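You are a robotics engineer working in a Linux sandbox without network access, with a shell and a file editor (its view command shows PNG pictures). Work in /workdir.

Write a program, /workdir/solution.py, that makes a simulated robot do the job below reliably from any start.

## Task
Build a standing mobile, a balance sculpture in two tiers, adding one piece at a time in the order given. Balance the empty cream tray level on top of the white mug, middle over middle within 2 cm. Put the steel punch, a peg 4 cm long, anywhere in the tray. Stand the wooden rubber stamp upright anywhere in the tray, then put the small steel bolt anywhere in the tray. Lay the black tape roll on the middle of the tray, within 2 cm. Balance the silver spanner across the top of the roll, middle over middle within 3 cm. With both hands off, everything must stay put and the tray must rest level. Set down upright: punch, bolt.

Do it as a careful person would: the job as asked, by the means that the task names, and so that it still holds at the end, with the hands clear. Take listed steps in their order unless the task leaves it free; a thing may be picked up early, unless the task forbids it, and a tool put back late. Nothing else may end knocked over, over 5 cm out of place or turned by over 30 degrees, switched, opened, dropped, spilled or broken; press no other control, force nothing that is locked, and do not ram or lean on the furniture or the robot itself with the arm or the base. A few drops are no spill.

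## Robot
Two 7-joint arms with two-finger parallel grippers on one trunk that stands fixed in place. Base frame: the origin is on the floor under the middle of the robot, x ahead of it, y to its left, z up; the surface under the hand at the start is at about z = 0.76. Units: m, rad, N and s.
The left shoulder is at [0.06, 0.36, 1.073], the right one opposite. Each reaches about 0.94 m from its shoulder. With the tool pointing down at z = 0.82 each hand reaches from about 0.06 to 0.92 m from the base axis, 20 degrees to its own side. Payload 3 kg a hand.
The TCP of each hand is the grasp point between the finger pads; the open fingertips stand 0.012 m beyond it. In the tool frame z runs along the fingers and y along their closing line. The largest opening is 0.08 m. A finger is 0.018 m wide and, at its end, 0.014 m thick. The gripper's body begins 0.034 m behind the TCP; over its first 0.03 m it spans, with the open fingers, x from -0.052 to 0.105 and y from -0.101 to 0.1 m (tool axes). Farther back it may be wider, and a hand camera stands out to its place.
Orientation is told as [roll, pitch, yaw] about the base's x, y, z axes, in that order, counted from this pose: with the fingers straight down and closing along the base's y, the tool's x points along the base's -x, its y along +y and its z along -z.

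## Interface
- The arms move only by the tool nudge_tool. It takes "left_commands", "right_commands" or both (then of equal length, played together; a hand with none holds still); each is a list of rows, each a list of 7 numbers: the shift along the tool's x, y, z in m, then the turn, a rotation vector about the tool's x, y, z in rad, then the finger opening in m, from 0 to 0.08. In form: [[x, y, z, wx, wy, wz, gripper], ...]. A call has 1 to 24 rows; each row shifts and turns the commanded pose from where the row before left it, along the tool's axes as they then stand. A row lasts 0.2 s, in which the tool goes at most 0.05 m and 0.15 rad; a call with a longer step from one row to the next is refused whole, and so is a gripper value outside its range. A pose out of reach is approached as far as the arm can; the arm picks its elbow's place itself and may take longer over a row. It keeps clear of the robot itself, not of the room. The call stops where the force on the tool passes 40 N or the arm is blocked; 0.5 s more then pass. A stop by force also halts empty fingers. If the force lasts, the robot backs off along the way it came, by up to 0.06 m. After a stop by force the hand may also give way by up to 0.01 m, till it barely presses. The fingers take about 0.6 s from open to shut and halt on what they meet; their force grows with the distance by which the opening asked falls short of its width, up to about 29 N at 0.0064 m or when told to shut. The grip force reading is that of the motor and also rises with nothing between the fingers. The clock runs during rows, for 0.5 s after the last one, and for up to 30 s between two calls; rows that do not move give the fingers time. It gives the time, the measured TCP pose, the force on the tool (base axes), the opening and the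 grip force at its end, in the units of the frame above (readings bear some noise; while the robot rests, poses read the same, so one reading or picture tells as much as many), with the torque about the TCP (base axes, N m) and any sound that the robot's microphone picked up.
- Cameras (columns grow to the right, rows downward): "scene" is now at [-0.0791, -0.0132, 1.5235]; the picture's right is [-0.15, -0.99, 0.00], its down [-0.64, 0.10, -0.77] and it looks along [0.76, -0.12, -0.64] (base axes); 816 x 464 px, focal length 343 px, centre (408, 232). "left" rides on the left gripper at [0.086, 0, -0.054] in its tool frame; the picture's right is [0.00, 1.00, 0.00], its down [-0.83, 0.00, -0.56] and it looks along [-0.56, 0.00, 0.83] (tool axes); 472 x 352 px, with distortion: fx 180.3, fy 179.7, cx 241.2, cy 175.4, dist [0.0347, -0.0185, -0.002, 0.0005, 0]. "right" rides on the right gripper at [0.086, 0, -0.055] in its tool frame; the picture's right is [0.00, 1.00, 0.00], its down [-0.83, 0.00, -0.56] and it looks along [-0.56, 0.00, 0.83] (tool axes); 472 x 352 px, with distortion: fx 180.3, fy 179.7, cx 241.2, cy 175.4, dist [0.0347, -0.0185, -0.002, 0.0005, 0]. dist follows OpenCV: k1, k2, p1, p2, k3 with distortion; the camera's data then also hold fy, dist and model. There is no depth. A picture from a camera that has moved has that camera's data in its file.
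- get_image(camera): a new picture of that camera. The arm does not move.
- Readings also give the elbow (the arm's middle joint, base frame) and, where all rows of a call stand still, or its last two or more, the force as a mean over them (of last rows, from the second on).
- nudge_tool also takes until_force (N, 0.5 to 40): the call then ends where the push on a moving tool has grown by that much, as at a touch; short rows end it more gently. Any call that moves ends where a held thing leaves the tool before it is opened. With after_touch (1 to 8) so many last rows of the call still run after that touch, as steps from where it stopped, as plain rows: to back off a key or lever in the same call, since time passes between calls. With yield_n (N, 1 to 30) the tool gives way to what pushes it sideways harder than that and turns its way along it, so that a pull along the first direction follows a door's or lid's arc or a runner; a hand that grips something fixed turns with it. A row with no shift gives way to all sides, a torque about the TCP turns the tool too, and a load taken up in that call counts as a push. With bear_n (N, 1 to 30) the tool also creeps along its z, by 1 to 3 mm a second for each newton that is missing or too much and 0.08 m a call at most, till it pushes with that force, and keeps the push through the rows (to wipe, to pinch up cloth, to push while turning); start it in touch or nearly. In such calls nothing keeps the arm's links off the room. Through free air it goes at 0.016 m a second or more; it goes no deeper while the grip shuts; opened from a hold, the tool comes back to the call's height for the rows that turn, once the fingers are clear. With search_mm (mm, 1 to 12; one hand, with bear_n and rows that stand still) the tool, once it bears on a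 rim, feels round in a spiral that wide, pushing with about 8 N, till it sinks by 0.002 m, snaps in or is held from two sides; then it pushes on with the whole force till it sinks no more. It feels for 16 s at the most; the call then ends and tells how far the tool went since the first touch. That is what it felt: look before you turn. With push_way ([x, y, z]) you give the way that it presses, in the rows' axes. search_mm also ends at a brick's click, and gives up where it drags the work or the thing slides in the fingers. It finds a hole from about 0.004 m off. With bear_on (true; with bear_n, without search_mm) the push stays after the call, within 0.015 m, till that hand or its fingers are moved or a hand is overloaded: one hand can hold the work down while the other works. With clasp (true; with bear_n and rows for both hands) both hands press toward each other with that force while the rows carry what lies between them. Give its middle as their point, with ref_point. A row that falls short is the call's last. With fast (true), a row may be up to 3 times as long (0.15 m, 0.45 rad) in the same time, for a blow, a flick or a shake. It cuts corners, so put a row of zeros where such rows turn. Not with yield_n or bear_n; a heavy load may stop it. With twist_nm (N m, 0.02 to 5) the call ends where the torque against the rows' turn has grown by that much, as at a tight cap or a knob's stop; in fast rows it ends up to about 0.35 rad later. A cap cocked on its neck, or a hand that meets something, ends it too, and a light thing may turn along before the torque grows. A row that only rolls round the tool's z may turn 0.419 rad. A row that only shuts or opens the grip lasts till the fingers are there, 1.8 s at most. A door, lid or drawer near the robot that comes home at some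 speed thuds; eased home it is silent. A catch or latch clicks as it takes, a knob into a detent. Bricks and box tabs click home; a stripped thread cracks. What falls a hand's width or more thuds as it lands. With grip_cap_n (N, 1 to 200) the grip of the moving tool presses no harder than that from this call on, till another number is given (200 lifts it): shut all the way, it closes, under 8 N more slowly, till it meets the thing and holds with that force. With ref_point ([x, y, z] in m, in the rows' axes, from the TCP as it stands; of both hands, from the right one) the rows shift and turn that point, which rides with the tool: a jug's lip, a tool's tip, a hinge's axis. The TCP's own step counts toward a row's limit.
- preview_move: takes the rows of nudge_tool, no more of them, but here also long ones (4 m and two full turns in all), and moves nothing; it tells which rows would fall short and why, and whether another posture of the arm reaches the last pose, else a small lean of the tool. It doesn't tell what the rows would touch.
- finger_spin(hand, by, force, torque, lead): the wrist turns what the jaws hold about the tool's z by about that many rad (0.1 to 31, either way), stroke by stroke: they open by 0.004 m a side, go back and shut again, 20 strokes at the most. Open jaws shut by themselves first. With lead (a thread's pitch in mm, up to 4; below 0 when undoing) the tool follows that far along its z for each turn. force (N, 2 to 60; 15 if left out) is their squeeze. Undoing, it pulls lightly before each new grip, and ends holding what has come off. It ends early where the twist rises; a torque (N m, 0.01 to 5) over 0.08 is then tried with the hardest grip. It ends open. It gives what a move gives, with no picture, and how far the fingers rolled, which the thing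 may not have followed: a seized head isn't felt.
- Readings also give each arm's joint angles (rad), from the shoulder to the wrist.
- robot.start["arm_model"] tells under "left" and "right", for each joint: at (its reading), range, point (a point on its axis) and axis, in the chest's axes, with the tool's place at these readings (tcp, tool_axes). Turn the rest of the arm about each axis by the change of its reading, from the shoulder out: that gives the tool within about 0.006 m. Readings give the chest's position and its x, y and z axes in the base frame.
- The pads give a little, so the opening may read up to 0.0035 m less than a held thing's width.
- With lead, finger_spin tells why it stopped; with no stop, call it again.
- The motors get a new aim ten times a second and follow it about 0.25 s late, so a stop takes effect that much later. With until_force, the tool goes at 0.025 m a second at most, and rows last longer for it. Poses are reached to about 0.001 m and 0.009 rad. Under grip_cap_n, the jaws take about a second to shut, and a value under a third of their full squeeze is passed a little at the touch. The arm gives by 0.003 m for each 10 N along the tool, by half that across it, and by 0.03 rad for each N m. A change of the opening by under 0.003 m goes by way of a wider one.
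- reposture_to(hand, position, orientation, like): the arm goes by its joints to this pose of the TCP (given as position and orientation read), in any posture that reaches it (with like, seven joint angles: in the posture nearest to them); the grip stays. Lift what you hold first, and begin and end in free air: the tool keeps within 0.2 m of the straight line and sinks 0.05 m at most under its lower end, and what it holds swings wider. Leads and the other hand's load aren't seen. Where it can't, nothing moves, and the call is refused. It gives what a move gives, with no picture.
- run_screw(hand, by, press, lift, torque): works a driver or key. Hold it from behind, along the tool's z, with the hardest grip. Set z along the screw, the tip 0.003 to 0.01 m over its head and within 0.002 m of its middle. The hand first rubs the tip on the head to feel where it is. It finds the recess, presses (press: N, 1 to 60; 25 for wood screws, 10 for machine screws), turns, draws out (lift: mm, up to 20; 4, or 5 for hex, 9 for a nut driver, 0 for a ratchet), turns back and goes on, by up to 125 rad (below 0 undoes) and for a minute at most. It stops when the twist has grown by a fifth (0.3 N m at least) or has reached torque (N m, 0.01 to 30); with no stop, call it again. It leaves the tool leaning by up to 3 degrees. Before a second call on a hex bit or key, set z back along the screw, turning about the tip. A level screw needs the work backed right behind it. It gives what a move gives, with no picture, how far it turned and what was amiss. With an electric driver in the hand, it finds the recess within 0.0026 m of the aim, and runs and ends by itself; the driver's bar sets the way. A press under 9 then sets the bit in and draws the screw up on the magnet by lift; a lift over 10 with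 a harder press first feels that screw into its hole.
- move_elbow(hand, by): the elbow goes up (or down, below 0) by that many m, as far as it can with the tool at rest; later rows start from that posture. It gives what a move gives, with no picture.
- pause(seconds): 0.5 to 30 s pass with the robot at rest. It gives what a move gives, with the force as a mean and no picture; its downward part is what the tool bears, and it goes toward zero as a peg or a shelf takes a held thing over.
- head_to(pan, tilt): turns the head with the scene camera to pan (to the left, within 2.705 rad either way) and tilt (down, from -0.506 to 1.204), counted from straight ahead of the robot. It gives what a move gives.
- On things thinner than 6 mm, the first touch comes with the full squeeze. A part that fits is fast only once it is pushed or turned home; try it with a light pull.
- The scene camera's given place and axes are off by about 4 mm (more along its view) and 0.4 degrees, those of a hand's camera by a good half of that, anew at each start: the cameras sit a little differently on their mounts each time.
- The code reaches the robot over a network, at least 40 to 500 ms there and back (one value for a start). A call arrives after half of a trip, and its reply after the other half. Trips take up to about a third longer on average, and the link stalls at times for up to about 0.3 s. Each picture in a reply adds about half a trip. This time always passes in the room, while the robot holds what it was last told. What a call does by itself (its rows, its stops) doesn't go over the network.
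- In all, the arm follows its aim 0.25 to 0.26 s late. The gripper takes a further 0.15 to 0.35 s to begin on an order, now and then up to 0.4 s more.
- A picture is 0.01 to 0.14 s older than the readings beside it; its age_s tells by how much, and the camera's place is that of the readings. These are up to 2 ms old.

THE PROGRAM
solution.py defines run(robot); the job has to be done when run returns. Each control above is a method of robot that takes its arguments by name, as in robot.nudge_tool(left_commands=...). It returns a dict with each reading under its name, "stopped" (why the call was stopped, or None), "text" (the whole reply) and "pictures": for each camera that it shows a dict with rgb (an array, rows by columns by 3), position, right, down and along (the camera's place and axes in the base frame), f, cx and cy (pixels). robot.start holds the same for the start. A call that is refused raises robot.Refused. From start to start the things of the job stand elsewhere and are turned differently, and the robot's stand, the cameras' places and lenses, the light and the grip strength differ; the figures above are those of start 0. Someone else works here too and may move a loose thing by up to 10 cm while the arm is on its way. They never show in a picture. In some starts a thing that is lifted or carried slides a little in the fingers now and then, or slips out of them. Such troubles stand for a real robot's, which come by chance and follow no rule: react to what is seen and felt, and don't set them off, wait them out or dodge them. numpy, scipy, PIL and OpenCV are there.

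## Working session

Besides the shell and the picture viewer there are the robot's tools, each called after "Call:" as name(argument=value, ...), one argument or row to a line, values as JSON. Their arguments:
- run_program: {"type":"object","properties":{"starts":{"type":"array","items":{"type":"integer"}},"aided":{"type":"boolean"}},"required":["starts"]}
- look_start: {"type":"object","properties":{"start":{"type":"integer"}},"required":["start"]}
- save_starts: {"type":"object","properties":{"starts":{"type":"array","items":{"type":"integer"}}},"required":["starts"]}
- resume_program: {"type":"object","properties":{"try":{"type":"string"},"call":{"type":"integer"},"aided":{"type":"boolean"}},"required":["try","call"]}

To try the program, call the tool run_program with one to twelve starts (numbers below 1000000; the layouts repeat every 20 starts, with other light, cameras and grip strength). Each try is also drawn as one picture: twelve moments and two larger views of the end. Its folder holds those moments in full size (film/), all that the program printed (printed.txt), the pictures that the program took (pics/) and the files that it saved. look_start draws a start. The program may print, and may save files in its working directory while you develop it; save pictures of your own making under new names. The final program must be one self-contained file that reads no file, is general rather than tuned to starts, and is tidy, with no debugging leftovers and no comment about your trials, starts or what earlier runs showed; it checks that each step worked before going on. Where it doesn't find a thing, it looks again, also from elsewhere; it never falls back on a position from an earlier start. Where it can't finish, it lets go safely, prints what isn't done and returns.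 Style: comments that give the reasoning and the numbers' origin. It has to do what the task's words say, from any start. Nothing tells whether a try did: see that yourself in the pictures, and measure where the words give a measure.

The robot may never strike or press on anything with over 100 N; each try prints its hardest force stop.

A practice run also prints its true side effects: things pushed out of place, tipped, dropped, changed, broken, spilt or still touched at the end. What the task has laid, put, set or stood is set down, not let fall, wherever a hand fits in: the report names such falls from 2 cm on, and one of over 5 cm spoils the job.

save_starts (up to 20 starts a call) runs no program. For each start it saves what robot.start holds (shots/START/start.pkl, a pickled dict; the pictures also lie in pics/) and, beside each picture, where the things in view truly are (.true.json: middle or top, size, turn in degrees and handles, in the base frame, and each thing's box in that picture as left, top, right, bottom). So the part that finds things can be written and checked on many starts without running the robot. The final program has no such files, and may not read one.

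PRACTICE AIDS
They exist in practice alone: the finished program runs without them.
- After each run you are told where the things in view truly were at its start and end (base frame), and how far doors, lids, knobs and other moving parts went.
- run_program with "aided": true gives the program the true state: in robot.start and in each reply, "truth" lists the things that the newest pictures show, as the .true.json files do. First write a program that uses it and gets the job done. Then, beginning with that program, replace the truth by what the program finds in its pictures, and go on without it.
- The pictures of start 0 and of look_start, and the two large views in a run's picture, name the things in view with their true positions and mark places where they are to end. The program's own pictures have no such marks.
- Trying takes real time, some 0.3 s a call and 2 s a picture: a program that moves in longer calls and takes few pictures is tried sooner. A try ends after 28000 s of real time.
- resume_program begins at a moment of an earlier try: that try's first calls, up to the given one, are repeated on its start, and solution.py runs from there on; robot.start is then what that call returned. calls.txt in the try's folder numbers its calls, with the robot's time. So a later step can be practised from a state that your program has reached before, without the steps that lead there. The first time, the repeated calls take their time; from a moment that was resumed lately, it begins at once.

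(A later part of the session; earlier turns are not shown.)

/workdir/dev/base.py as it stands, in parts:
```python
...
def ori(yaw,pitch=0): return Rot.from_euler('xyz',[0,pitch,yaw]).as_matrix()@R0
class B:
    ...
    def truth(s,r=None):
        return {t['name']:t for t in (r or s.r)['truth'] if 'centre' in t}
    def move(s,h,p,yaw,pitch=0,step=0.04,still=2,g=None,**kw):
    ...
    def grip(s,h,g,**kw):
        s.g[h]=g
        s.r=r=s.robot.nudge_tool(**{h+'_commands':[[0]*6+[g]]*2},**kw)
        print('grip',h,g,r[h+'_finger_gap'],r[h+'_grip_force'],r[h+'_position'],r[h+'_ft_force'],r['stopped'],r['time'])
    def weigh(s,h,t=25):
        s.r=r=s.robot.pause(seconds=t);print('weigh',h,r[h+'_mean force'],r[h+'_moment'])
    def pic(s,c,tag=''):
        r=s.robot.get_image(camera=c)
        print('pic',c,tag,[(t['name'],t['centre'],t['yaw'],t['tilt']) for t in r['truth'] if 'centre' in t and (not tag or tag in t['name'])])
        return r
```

View /workdir/view/a.png

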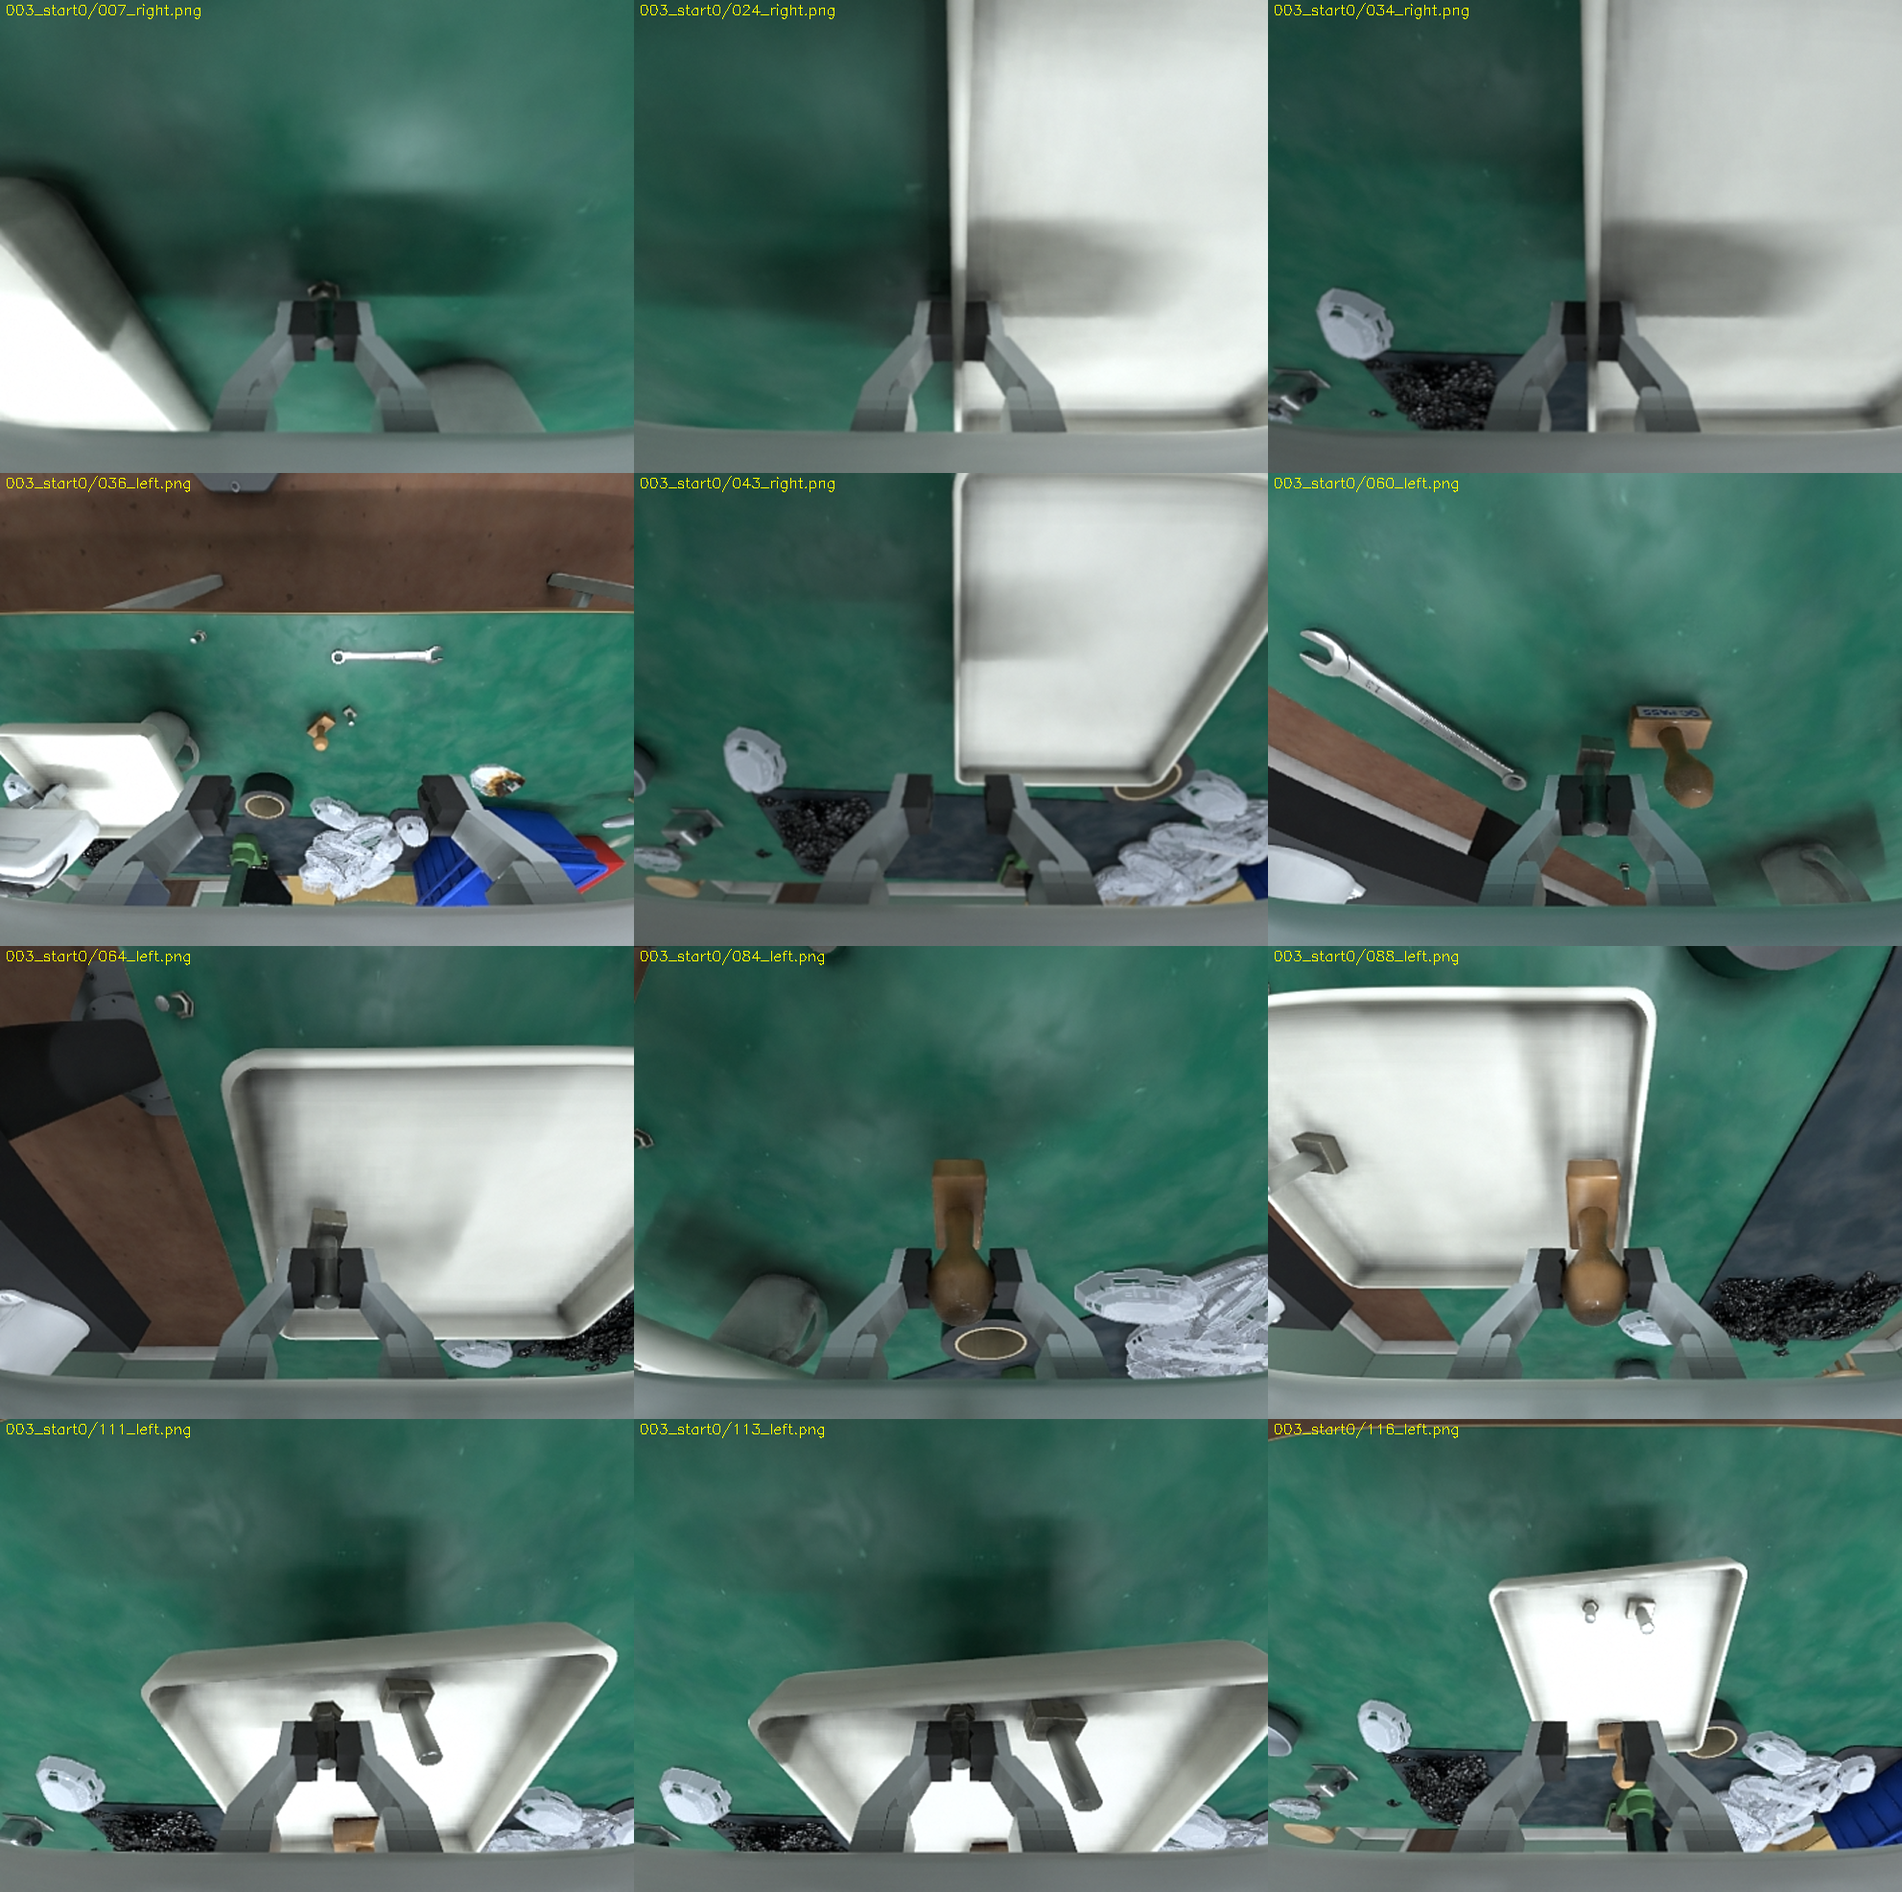

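```bash
cd /workdir; cat dev/base.py > solution.py; cat >> solution.py <<'EOF'
def run(robot):
    b=B(robot);T=b.truth();h='left'
    rng=np.random.default_rng(0)
    def eased(p,yaw,step):
        p=np.array(p);p0,Ra=b.cmd[h];Rb=ori(yaw)
        rv=Rot.from_matrix(Ra.T@Rb).as_rotvec()
        n=int(max(2,np.ceil(1.6*np.linalg.norm(p-p0)/step)+2,np.ceil(1.6*np.linalg.norm(rv)/0.14)))
        s=0.5-0.5*np.cos(np.linspace(0,np.pi,n+1));rows=[];R=Ra
        for d in np.diff(s):
            rows.append([float(x) for x in list(R.T@(p-p0)*d)+list(rv*d)+[b.g[h]]]);R=R@Rot.from_rotvec(rv*d).as_matrix()
        for k in range(0,len(rows),24): b.r=robot.nudge_tool(left_commands=rows[k:k+24])
        b.cmd[h]=(p,Rb)
        return np.round((np.array(b.r[h+'_position'])-p)*1000,1)
    for k in range(10):
        p=np.array([rng.uniform(0.45,0.72),rng.uniform(0.1,0.45),rng.uniform(0.92,1.0)]);yaw=rng.uniform(-1,1)
        e=eased(p,yaw,0.045)
        r=robot.pause(seconds=1.0);e1=np.round((np.array(r[h+'_position'])-p)*1000,1)
        p2=p-[0,0,0.02]
        e2=eased(p2,yaw,0.008)
        r=robot.pause(seconds=1.0);e3=np.round((np.array(r[h+'_position'])-p2)*1000,1)
        out=[]
        for j in range(3):
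            err=np.array(b.r[h+'_position'])-p2
            eased(b.cmd[h][0]-err,yaw,0.01);out.append(np.round((np.array(b.r[h+'_position'])-p2)*1000,1))
        print('eased',e,e1,'down',e2,e3,'corr',*out)
    # until_force false triggers in free air
    for f in (0.5,0.8,1.2,2.0):
        for k in range(2):
            b.move(h,[0.5,0.2,0.93],0)
            b.move(h,[0.5,0.2,0.90],0,step=0.0015,still=0,until_force=f)
    # touch the bench
    for f,st in ((1.2,0.001),(2.0,0.002)):
        b.move(h,[0.5,0.2,0.79],0,g=0.02)
        r=b.move(h,[0.5,0.2,0.768],0,step=st,still=0,until_force=f);print(r[h+'_position'],r['text'][:300]);b.weigh(h,2);print(b.r[h+'_position'])
    # tape
    b.move(h,[0.5,0.2,0.93],0)
    c=np.array(T['duct tape']['centre'][:2]);d=c-[0.06,0.36];d/=np.linalg.norm(d)
    yaw=np.arctan2(d[1],d[0])+np.pi/2
    g=c-0.048*d
    b.move(h,[*g,0.9],yaw,g=0.045);b.weigh(h,10);b.pic(h,'tape')
    b.move(h,[*g,0.795],yaw,step=0.01);print(b.r[h+'_joint angles'],b.r['left_elbow']);b.pic(h,'tape')
    b.grip(h,0.0);b.pic(h,'tape')
    b.move(h,[*g,0.85],yaw,step=0.01);b.weigh(h,10);b.pic(h,'tape');b.pic('scene','tape')
    b.move(h,[*g,0.9],yaw)
    b.move(h,[0.55,0.17,0.9],yaw);b.move(h,[0.55,0.17,0.81],yaw);b.pic(h,'tape')
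    r=b.move(h,[0.55,0.17,0.79],yaw,step=0.001,still=0,until_force=1.5);b.weigh(h,2);b.pic(h,'tape')
    b.grip(h,0.035);b.move(h,[0.55,0.17,0.93],yaw);b.pic(h,'tape')
    c=np.array(T['spanner']['centre'][:2])
    b.move(h,[*c,0.93],-np.pi/2,g=0.035);b.move(h,[*c,0.80],-np.pi/2);b.weigh(h,10)
    b.move(h,[*c,0.7735],-np.pi/2,step=0.004);b.pic(h,'spanner');b.grip(h,0);b.pic(h,'spanner')
    b.move(h,[*c,0.85],-np.pi/2,step=0.01);b.weigh(h,10);b.pic(h,'spanner')
    t=np.array(b.truth(b.pic('scene','tape'))['duct tape']['centre'][:2])
    b.move(h,[*t,0.85],-np.pi/2);b.pic(h,'spanner')
    b.move(h,[*t,0.83],-np.pi/2,step=0.005)
    b.move(h,[*t,0.81],-np.pi/2,step=0.001,still=0,until_force=1.2);b.pic(h,'spanner')
    b.grip(h,0.03);b.move(h,[*t,0.93],-np.pi/2,step=0.02);b.pic(h,'spanner')
    # stretch
    b.move(h,[0.5,0.36,0.95],0)
    for x in (0.8,0.83,0.85,0.87,0.9):
        r=b.move(h,[x,0.36,0.95],0,step=0.02);print(r[h+'_joint angles'],r['left_elbow'],[l for l in r['text'].split('\n') if not l.startswith(('left_','right_','chest'))])
    b.move(h,[0.6,0.36,0.95],0)
EOF
```

```text
(no output)
```

Call:
run_program(
  starts=[0],
  aided=true,
)

```text
start 0: the program ran to its end; ended at 313 s after 140 calls; force stops 0; side effects: none; picture: runs/004_start0/film.png
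truly, at the start (base frame, m): sample tray middle [0.605, -0.278, 0.772], turned 90.0 degrees; mug middle [0.655, 0.006, 0.807], turned 63.0 degrees; spare punch middle [0.61, 0.329, 0.78], turned 40.0 degrees; sample tray top [0.605, -0.278, 0.764], turned 90.0 degrees; rubber stamp middle [0.635, 0.277, 0.795], turned 139.0 degrees; cover bolt middle [0.553, -0.096, 0.773], turned 37.0 degrees; duct tape middle [0.833, 0.154, 0.784], turned -178.0 degrees; spanner middle [0.503, 0.381, 0.764], turned 90.0 degrees
truly, at the end (base frame, m): sample tray middle [0.605, -0.278, 0.772], turned 90.0 degrees; mug middle [0.655, 0.006, 0.807], turned 63.0 degrees; spare punch middle [0.61, 0.329, 0.78], turned 40.0 degrees; sample tray top [0.605, -0.278, 0.764], turned 90.0 degrees; rubber stamp middle [0.635, 0.277, 0.795], turned 139.0 degrees; cover bolt middle [0.553, -0.096, 0.773], turned 37.0 degrees; duct tape middle [0.595, 0.157, 0.784], turned -180.0 degrees; spanner middle [0.594, 0.156, 0.81], turned 91.0 degrees; mouse shell middle [0.909, 0.308, 0.782], turned 62.0 degrees; scorched mouse shell middle [0.78, 0.65, 0.774], turned 62.0 degrees; mouse shell middle [0.968, 0.389, 0.793], turned 107.0 degrees; mouse shell middle [0.961, 0.394, 0.774], turned 91.0 degrees
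, 91.0, 1)]
grip left 0.03 0.0295 0.1 [0.5948, 0.1561, 0.8198] [0.1, -0.1, -0.5] None 293.8
move left [0.595 0.157 0.93 ] -1.571 err [0.2 0.1 0.4] [-0.002, -0.001, -1.571] 0.0295 [-0.1, 1.2, 0.2] None 296.1 []
pic left spanner [('spanner', [0.594, 0.156, 0.81], 91.0, 1)]
move left [0.5  0.36 0.95] 0 err [0.5 1.6 1.1] [0.002, -0.002, 0.0] 0.0295 [0.1, 0.0, -0.8] None 300.0 []
move left [0.8  0.36 0.95] 0 err [ 1.2  0.8 -0.3] [0.002, -0.002, 0.0] 0.0295 [0.4, 0.4, -0.3] None 304.3 []
[0.183, 0.747, -0.262, 1.299, 0.195, 1.119, -0.096] [0.3313, 0.3306, 1.2519] ['time: 304.3', "left joints allow a turn about the tool's z of: [3.84, -2.443]", 'head pan, tilt: [-0.154, 0.7]']
move left [0.83 0.36 0.95] 0 err [0.4 1.2 0.5] [0.002, -0.002, 0.0] 0.0295 [0.2, 0.4, -0.6] None 305.9 []
[0.147, 0.878, -0.248, 1.066, 0.201, 1.218, -0.084] [0.3524, 0.3367, 1.215] ['time: 305.9', "left joints allow a turn about the tool's z of: [3.84, -2.269]", 'head pan, tilt: [-0.154, 0.7]']
move left [0.85 0.36 0.95] 0 err [-0.4  1.7  0.3] [0.002, -0.002, 0.0] 0.0295 [-0.4, 0.1, -0.6] None 307.4 []
[0.113, 0.998, -0.237, 0.848, 0.204, 1.311, -0.07] [0.3699, 0.3445, 1.1785] ['time: 307.4', "left joints allow a turn about the tool's z of: [3.665, -2.269]", 'head pan, tilt: [-0.154, 0.7]']
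move left [0.87 0.36 0.95] 0 err [-7.2  0.8  0.6] [0.002, -0.002, 0.0] 0.0295 [0.1, -0.5, 0.3] None 308.7 ['left hand out of reach, approached as far as the arm can: row 2 (row 2: the arm is stretched; short by 0.008 m and 0.0 rad)']
[0.063, 1.192, -0.223, 0.489, 0.206, 1.47, -0.04] [0.3834, 0.3569, 1.1153] ['time: 308.7', 'left hand out of reach, approached as far as the arm can: row 2 (row 2: the arm is stretched; short by 0.008 m and 0.0 rad)', "left joints allow a turn about the tool's z of: [3.665, -2.094]", 'head pan, tilt: [-0.154, 0.7]']
move left [0.9  0.36 0.95] 0 err [-37.4   0.9   0.4] [0.002, -0.002, 0.0] 0.0295 [-0.3, -0.9, 0.0] None 309.7 ['left hand out of reach, approached as far as the arm can: row 1 (row 1: the arm is stretched; short by 0.015 m and 0.0 rad)']
[0.063, 1.19, -0.223, 0.492, 0.206, 1.468, -0.042] [0.3839, 0.3592, 1.1167] ['time: 309.7', 'left hand out of reach, approached as far as the arm can: row 1 (row 1: the arm is stretched; short by 0.015 m and 0.0 rad)', "left joints allow a turn about the tool's z of: [3.665, -2.094]", 'head pan, tilt: [-0.154, 0.7]']
move left [0.6  0.36 0.95] 0 err [-37.9  -0.9   1.2] [0.002, -0.002, 0.0] 0.0295 [0.7, -0.7, -0.1] None 313.0 []
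```

```bash
cd /workdir; cut -c1-260 runs/004_start0/printed.txt | grep -v '^left_\|^right_' | head -85
```

```text
eased [ 0.1  1.  -0.5] [ 0.4  1.  -0.4] down [-1.1  0.5  0. ] [-1.   0.6  0.1] corr [ 1.7 -0.2  0.2] [ 0.4 -1.1  0.2] [0.2 0.4 0. ]
eased [0.5 0.8 1.6] [0.5 0.5 1.6] down [0.7 0.7 1.3] [1.  0.6 1.1] corr [-0.3 -0.8  0.1] [-0.3 -0.6 -1. ] [ 0.   0.5 -0. ]
eased [0.7 0.6 1.3] [0.8 0.6 1.1] down [ 0.8 -1.   0.9] [ 0.8 -0.9  0.9] corr [-0.8  0.3 -0.4] [ 0.2  0.  -0.2] [0.1 0.5 1. ]
eased [ 1.5  0.6 -0.7] [ 1.5  0.9 -0.7] down [ 1.2 -0.3  0.6] [ 1.3 -0.2  0.6] corr [-0.8  0.2 -0.4] [0.3 0.1 0.7] [ 0.3 -0.2 -0.2]
eased [-0.7 -0.7  0.2] [-0.5 -0.8  0. ] down [ 0.3 -0.8  0.3] [ 0.3 -0.7  0.5] corr [ 0.2  0.4 -0.6] [ 0.1 -0.7  0.5] [-0.4  2.   0.6]
eased [2.1 0.7 1. ] [2.3 0.9 0.9] down [ 1.4 -0.7  1. ] [ 1.3 -0.6  1. ] corr [-0.6  0.8 -0.3] [ 0.3  0.7 -0.2] [ 0.2 -0.8  0.9]
eased [1.3 0.2 0.7] [1.2 0.2 0.7] down [ 1.9 -0.2  0.3] [ 1.8 -0.2  0.2] corr [-0.7  0.6  0. ] [ 0.  -0.8  0.2] [0.1 0.5 0.4]
eased [0.8 0.2 0.2] [0.9 0.  0.3] down [1.1 0.8 0.1] [1.6 0.7 0.1] corr [ 0.3 -1.2 -0.1] [0.5 0.3 1. ] [-0.4  0.4 -0.2]
eased [ 0.1  0.3 -0.1] [ 0.3  0.3 -0.2] down [ 1.1 -0.5 -0.4] [ 1.1 -0.5 -0.3] corr [ 0.3  0.4 -0.3] [-1.3 -0.1 -0.1] [0.4 0.6 0.3]
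eased [ 1.   0.4 -1.2] [ 0.9  0.1 -1. ] down [1.4 0.2 0.2] [1.3 0.2 0.3] corr [ 0.1 -0.6  0.3] [ 0.  -0.6  0.1] [0.2 1.6 0.4]
move left [0.5  0.2  0.93] 0 err [ 1.8 -0.2 -3. ] [0.003, -0.002, 0.0] 0.0801 [-0.2, -0.5, -0.7] None 129.2 []
move left [0.5 0.2 0.9] 0 err [0.9 0.4 0.1] [0.003, -0.002, 0.0] 0.0801 [0.0, 0.4, -0.8] None 134.2 []
move left [0.5  0.2  0.93] 0 err [ 0.3  0.7 -0.9] [0.002, -0.002, 0.0] 0.0801 [0.2, -0.1, -0.1] None 135.5 []
move left [0.5 0.2 0.9] 0 err [ 1.9 -0.1  1.1] [0.003, -0.002, 0.0] 0.0801 [-1.3, -0.6, 0.3] None 140.4 []
move left [0.5  0.2  0.93] 0 err [1.4 1.1 2.1] [0.003, -0.002, 0.0] 0.0801 [0.0, -0.4, 0.9] None 141.7 []
move left [0.5 0.2 0.9] 0 err [ 1.1 -0.8  2.3] [0.003, -0.002, 0.0] 0.0801 [-0.6, 0.5, 0.1] None 146.7 []
move left [0.5  0.2  0.93] 0 err [ 0.1 -1.2  1.6] [0.003, -0.002, 0.0] 0.0801 [0.4, 0.0, -0.1] None 148.0 []
move left [0.5 0.2 0.9] 0 err [0.6 0.  2.3] [0.003, -0.002, 0.0] 0.0801 [0.7, 0.4, 0.3] None 152.9 []
move left [0.5  0.2  0.93] 0 err [ 1.9 -3.1  2.2] [0.003, -0.002, 0.0] 0.0801 [-0.4, 0.0, 0.6] None 154.3 []
move left [0.5 0.2 0.9] 0 err [ 1.8 -0.3  2.5] [0.003, -0.002, 0.0] 0.0801 [-0.8, 0.5, -0.5] None 159.2 []
move left [0.5  0.2  0.93] 0 err [ 1.5 -0.1  2.9] [0.003, -0.002, 0.0] 0.0801 [-0.2, 0.5, -0.1] None 160.5 []
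move left [0.5 0.2 0.9] 0 err [ 1.5 -0.1  3.4] [0.003, -0.002, 0.0] 0.0801 [-0.2, 0.6, 0.7] None 165.4 []
move left [0.5  0.2  0.93] 0 err [ 3.  -0.1  4.6] [0.003, -0.002, 0.0] 0.0801 [0.0, 0.8, 1.0] None 166.7 []
move left [0.5 0.2 0.9] 0 err [ 1.  -0.6  3.8] [0.003, -0.002, 0.0] 0.0801 [0.8, 0.1, 0.0] None 171.7 []
move left [0.5  0.2  0.93] 0 err [ 1.8 -1.9  5.8] [0.003, -0.002, 0.0] 0.0801 [-0.4, 0.1, -0.6] None 173.0 []
move left [0.5 0.2 0.9] 0 err [1.2 0.3 4.3] [0.003, -0.002, 0.0] 0.0801 [-0.8, 0.3, -0.3] None 177.9 []
move left [0.5  0.2  0.79] 0 err [1.9 0.3 3. ] [0.002, -0.004, 0.0] 0.02 [0.3, 0.0, -0.3] None 179.7 []
move left [0.5   0.2   0.768] 0 err [ 1.7 -0.2  4.2] [0.002, -0.004, -0.001] 0.02 [0.8, -0.6, -0.7] stopped in row 23 (left hand): the force on the tool changed by as much as was asked; the commanded pose now lies on the row's line, as far along as the tool go
[0.5017, 0.1998, 0.7722] time: 185.1
weigh left [-0.07, -0.01, 0.0] [-0.02, 0.02, 0.02]
[0.5017, 0.1998, 0.7722]
move left [0.5  0.2  0.79] 0 err [-1.2  0.5 -0.3] [-0.005, 0.007, 0.0] 0.02 [1.4, -0.2, 0.3] None 189.2 []
move left [0.5   0.2   0.768] 0 err [-0.6  0.7  4.6] [-0.005, 0.007, 0.0] 0.02 [0.2, 1.2, -0.4] stopped in row 12 (left hand): the force on the tool changed by as much as was asked; the commanded pose now lies on the row's line, as far along as the tool got 19
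[0.4994, 0.2007, 0.7726] time: 192.3
weigh left [-0.06, 0.07, 0.16] [0.03, -0.02, 0.0]
[0.4995, 0.2006, 0.7726]
move left [0.5  0.2  0.93] 0 err [0.2 0.9 1.4] [0.001, -0.003, -0.002] 0.02 [-0.2, 0.4, 0.4] None 197.0 []
move left [0.7866 0.1664 0.9   ] 1.31 err [-0.4 -2.5  0.3] [-0.005, -0.007, 1.313] 0.0455 [0.2, 0.1, 0.3] None 200.2 []
weigh left [-0.01, 0.05, 0.0] [-0.02, 0.01, -0.01]
pic left tape [('duct tape', [0.833, 0.154, 0.784], -178.0, 0)]
move left [0.7866 0.1664 0.795 ] 1.31 err [ 1.2 -1.5  1. ] [-0.005, -0.007, 1.313] 0.0455 [-0.4, -0.5, 0.1] None 214.5 []
[0.309, 1.004, -0.066, 1.23, 0.063, 0.904, 1.546] [0.3569, 0.2706, 1.1727]
pic left tape [('duct tape', [0.833, 0.154, 0.784], -178.0, 0)]
grip left 0.0 0.0175 28.7 [0.7876, 0.165, 0.7962] [0.5, 0.4, 0.0] None 216.4
pic left tape [('duct tape', [0.833, 0.153, 0.784], -180.0, 0)]
move left [0.7866 0.1664 0.85  ] 1.31 err [ 0.8 -0.3  0.3] [-0.002, -0.007, 1.313] 0.0175 [0.2, -0.6, -1.7] None 219.0 []
weigh left [0.01, 0.02, -2.27] [0.07, 0.11, 0.02]
pic left tape [('duct tape', [0.833, 0.154, 0.838], -180.0, 0)]
pic scene tape [('duct tape', [0.833, 0.154, 0.838], -180.0, 0)]
move left [0.7866 0.1664 0.9   ] 1.31 err [ 1.8 -0.1 -0.7] [-0.002, -0.007, 1.313] 0.0175 [-0.1, 0.3, -1.5] None 231.9 []
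move left [0.55 0.17 0.9 ] 1.31 err [-0.6 -1.3 -0.8] [-0.002, -0.007, 1.313] 0.0175 [-0.3, 0.0, -3.1] None 234.3 []
move left [0.55 0.17 0.81] 1.31 err [-1.7 -0.4  1.5] [-0.004, -0.007, 1.313] 0.0175 [0.3, -0.2, -2.2] None 236.0 []
pic left tape [('duct tape', [0.594, 0.158, 0.799], -180.0, 0)]
move left [0.55 0.17 0.79] 1.31 err [ 0.1 -0.4  6.5] [-0.002, -0.007, 1.313] 0.0175 [-0.9, -0.2, -2.0] stopped in row 16 (left hand): the force on the tool changed by as much as was asked; the commanded pose now lies on the row's line, as far along as the tool
weigh left [0.03, 0.03, -2.36] [0.02, 0.09, -0.01]
pic left tape [('duct tape', [0.595, 0.158, 0.784], -180.0, 0)]
grip left 0.035 0.0354 0.0 [0.5502, 0.1693, 0.7965] [-0.9, -0.7, 0.5] None 244.8
move left [0.55 0.17 0.93] 1.31 err [-1.7  1.6 -0.1] [0.0, 0.002, 1.312] 0.0354 [-0.1, 0.1, 0.1] None 246.7 []
pic left tape [('duct tape', [0.595, 0.157, 0.784], -180.0, 0)]
move left [0.503 0.381 0.93 ] -1.571 err [-0.6  0.5 -0.1] [-0.002, -0.003, -1.571] 0.0354 [-0.5, 0.1, 0.4] None 252.4 []
move left [0.503 0.381 0.8  ] -1.571 err [-2.2  1.3 -0.9] [-0.002, -0.003, -1.571] 0.0354 [0.5, -0.1, -0.6] None 254.3 []
weigh left [0.05, -0.02, 0.0] [-0.01, 0.0, -0.04]
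move left [0.503  0.381  0.7735] -1.571 err [ 0.2  0.  -0.6] [-0.002, -0.003, -1.571] 0.0354 [0.0, -1.1, 0.0] None 267.6 []
pic left spanner [('spanner', [0.503, 0.381, 0.764], 90.0, 1)]
grip left 0 0.0127 29.0 [0.5032, 0.381, 0.773] [0.9, -0.1, -0.3] None 269.4
pic left spanner [('spanner', [0.502, 0.381, 0.764], 90.0, 1)]
move left [0.503 0.381 0.85 ] -1.571 err [-0.4 -0.2 -0.8] [-0.002, -0.003, -1.571] 0.0127 [0.4, -0.2, -1.1] None 272.5 []
weigh left [-0.01, -0.04, -0.7] [-0.01, 0.0, 0.01]
pic left spanner [('spanner', [0.502, 0.381, 0.84], 91.0, 1)]
pic scene tape [('duct tape', [0.595, 0.157, 0.784], -180.0, 0)]
move left [0.595 0.157 0.85 ] -1.571 err [ 3.  -3.5  0. ] [-0.002, -0.003, -1.571] 0.0127 [0.5, 0.2, 0.3] None 286.4 []
pic left spanner [('spanner', [0.597, 0.154, 0.841], 91.0, 1)]
move left [0.595 0.157 0.83 ] -1.571 err [-0.1 -0.5  0.6] [-0.002, -0.003, -1.571] 0.0127 [0.1, -0.2, -0.6] None 288.8 []
move left [0.595 0.157 0.81 ] -1.571 err [-0.2 -0.9  9.8] [-0.002, -0.001, -1.571] 0.0127 [0.0, -0.5, -0.3] stopped in row 12 (left hand): the force on the tool changed by as much as was asked; the commanded pose now lies on the row's line, as far along as the
pic left spanner [('spanner', [0.594, 0.156, 0.811], 91.0, 1)]
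grip left 0.03 0.0295 0.1 [0.5948, 0.1561, 0.8198] [0.1, -0.1, -0.5] None 293.8
move left [0.595 0.157 0.93 ] -1.571 err [0.2 0.1 0.4] [-0.002, -0.001, -1.571] 0.0295 [-0.1, 1.2, 0.2] None 296.1 []
pic left spanner [('spanner', [0.594, 0.156, 0.81], 91.0, 1)]
move left [0.5  0.36 0.95] 0 err [0.5 1.6 1.1] [0.002, -0.002, 0.0] 0.0295 [0.1, 0.0, -0.8] None 300.0 []
move left [0.8  0.36 0.95] 0 err [ 1.2  0.8 -0.3] [0.002, -0.002, 0.0] 0.0295 [0.4, 0.4, -0.3] None 304.3 []
[0.183, 0.747, -0.262, 1.299, 0.195, 1.119, -0.096] [0.3313, 0.3306, 1.2519] ['time: 304.3', "left joints allow a turn about the tool's z of: [3.84, -2.443]", 'head pan, tilt: [-0.154, 0.7]']
move left [0.83 0.36 0.95] 0 err [0.4 1.2 0.5] [0.002, -0.002, 0.0] 0.0295 [0.2, 0.4, -0.6] None 305.9 []
[0.147, 0.878, -0.248, 1.066, 0.201, 1.218, -0.084] [0.3524, 0.3367, 1.215] ['time: 305.9', "left joints allow a turn about the tool's z of: [3.84, -2.269]", 'head pan, tilt: [-0.154, 0.7]']
move left [0.85 0.36 0.95] 0 err [-0.4  1.7  0.3] [0.002, -0.002, 0.0] 0.0295 [-0.4, 0.1, -0.6] None 307.4 []
[0.113, 0.998, -0.237, 0.848, 0.204, 1.311, -0.07] [0.3699, 0.3445, 1.1785] ['time: 307.4', "left joints allow a turn about the tool's z of: [3.665, -2.269]", 'head pan, tilt: [-0.154, 0.7]']
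```

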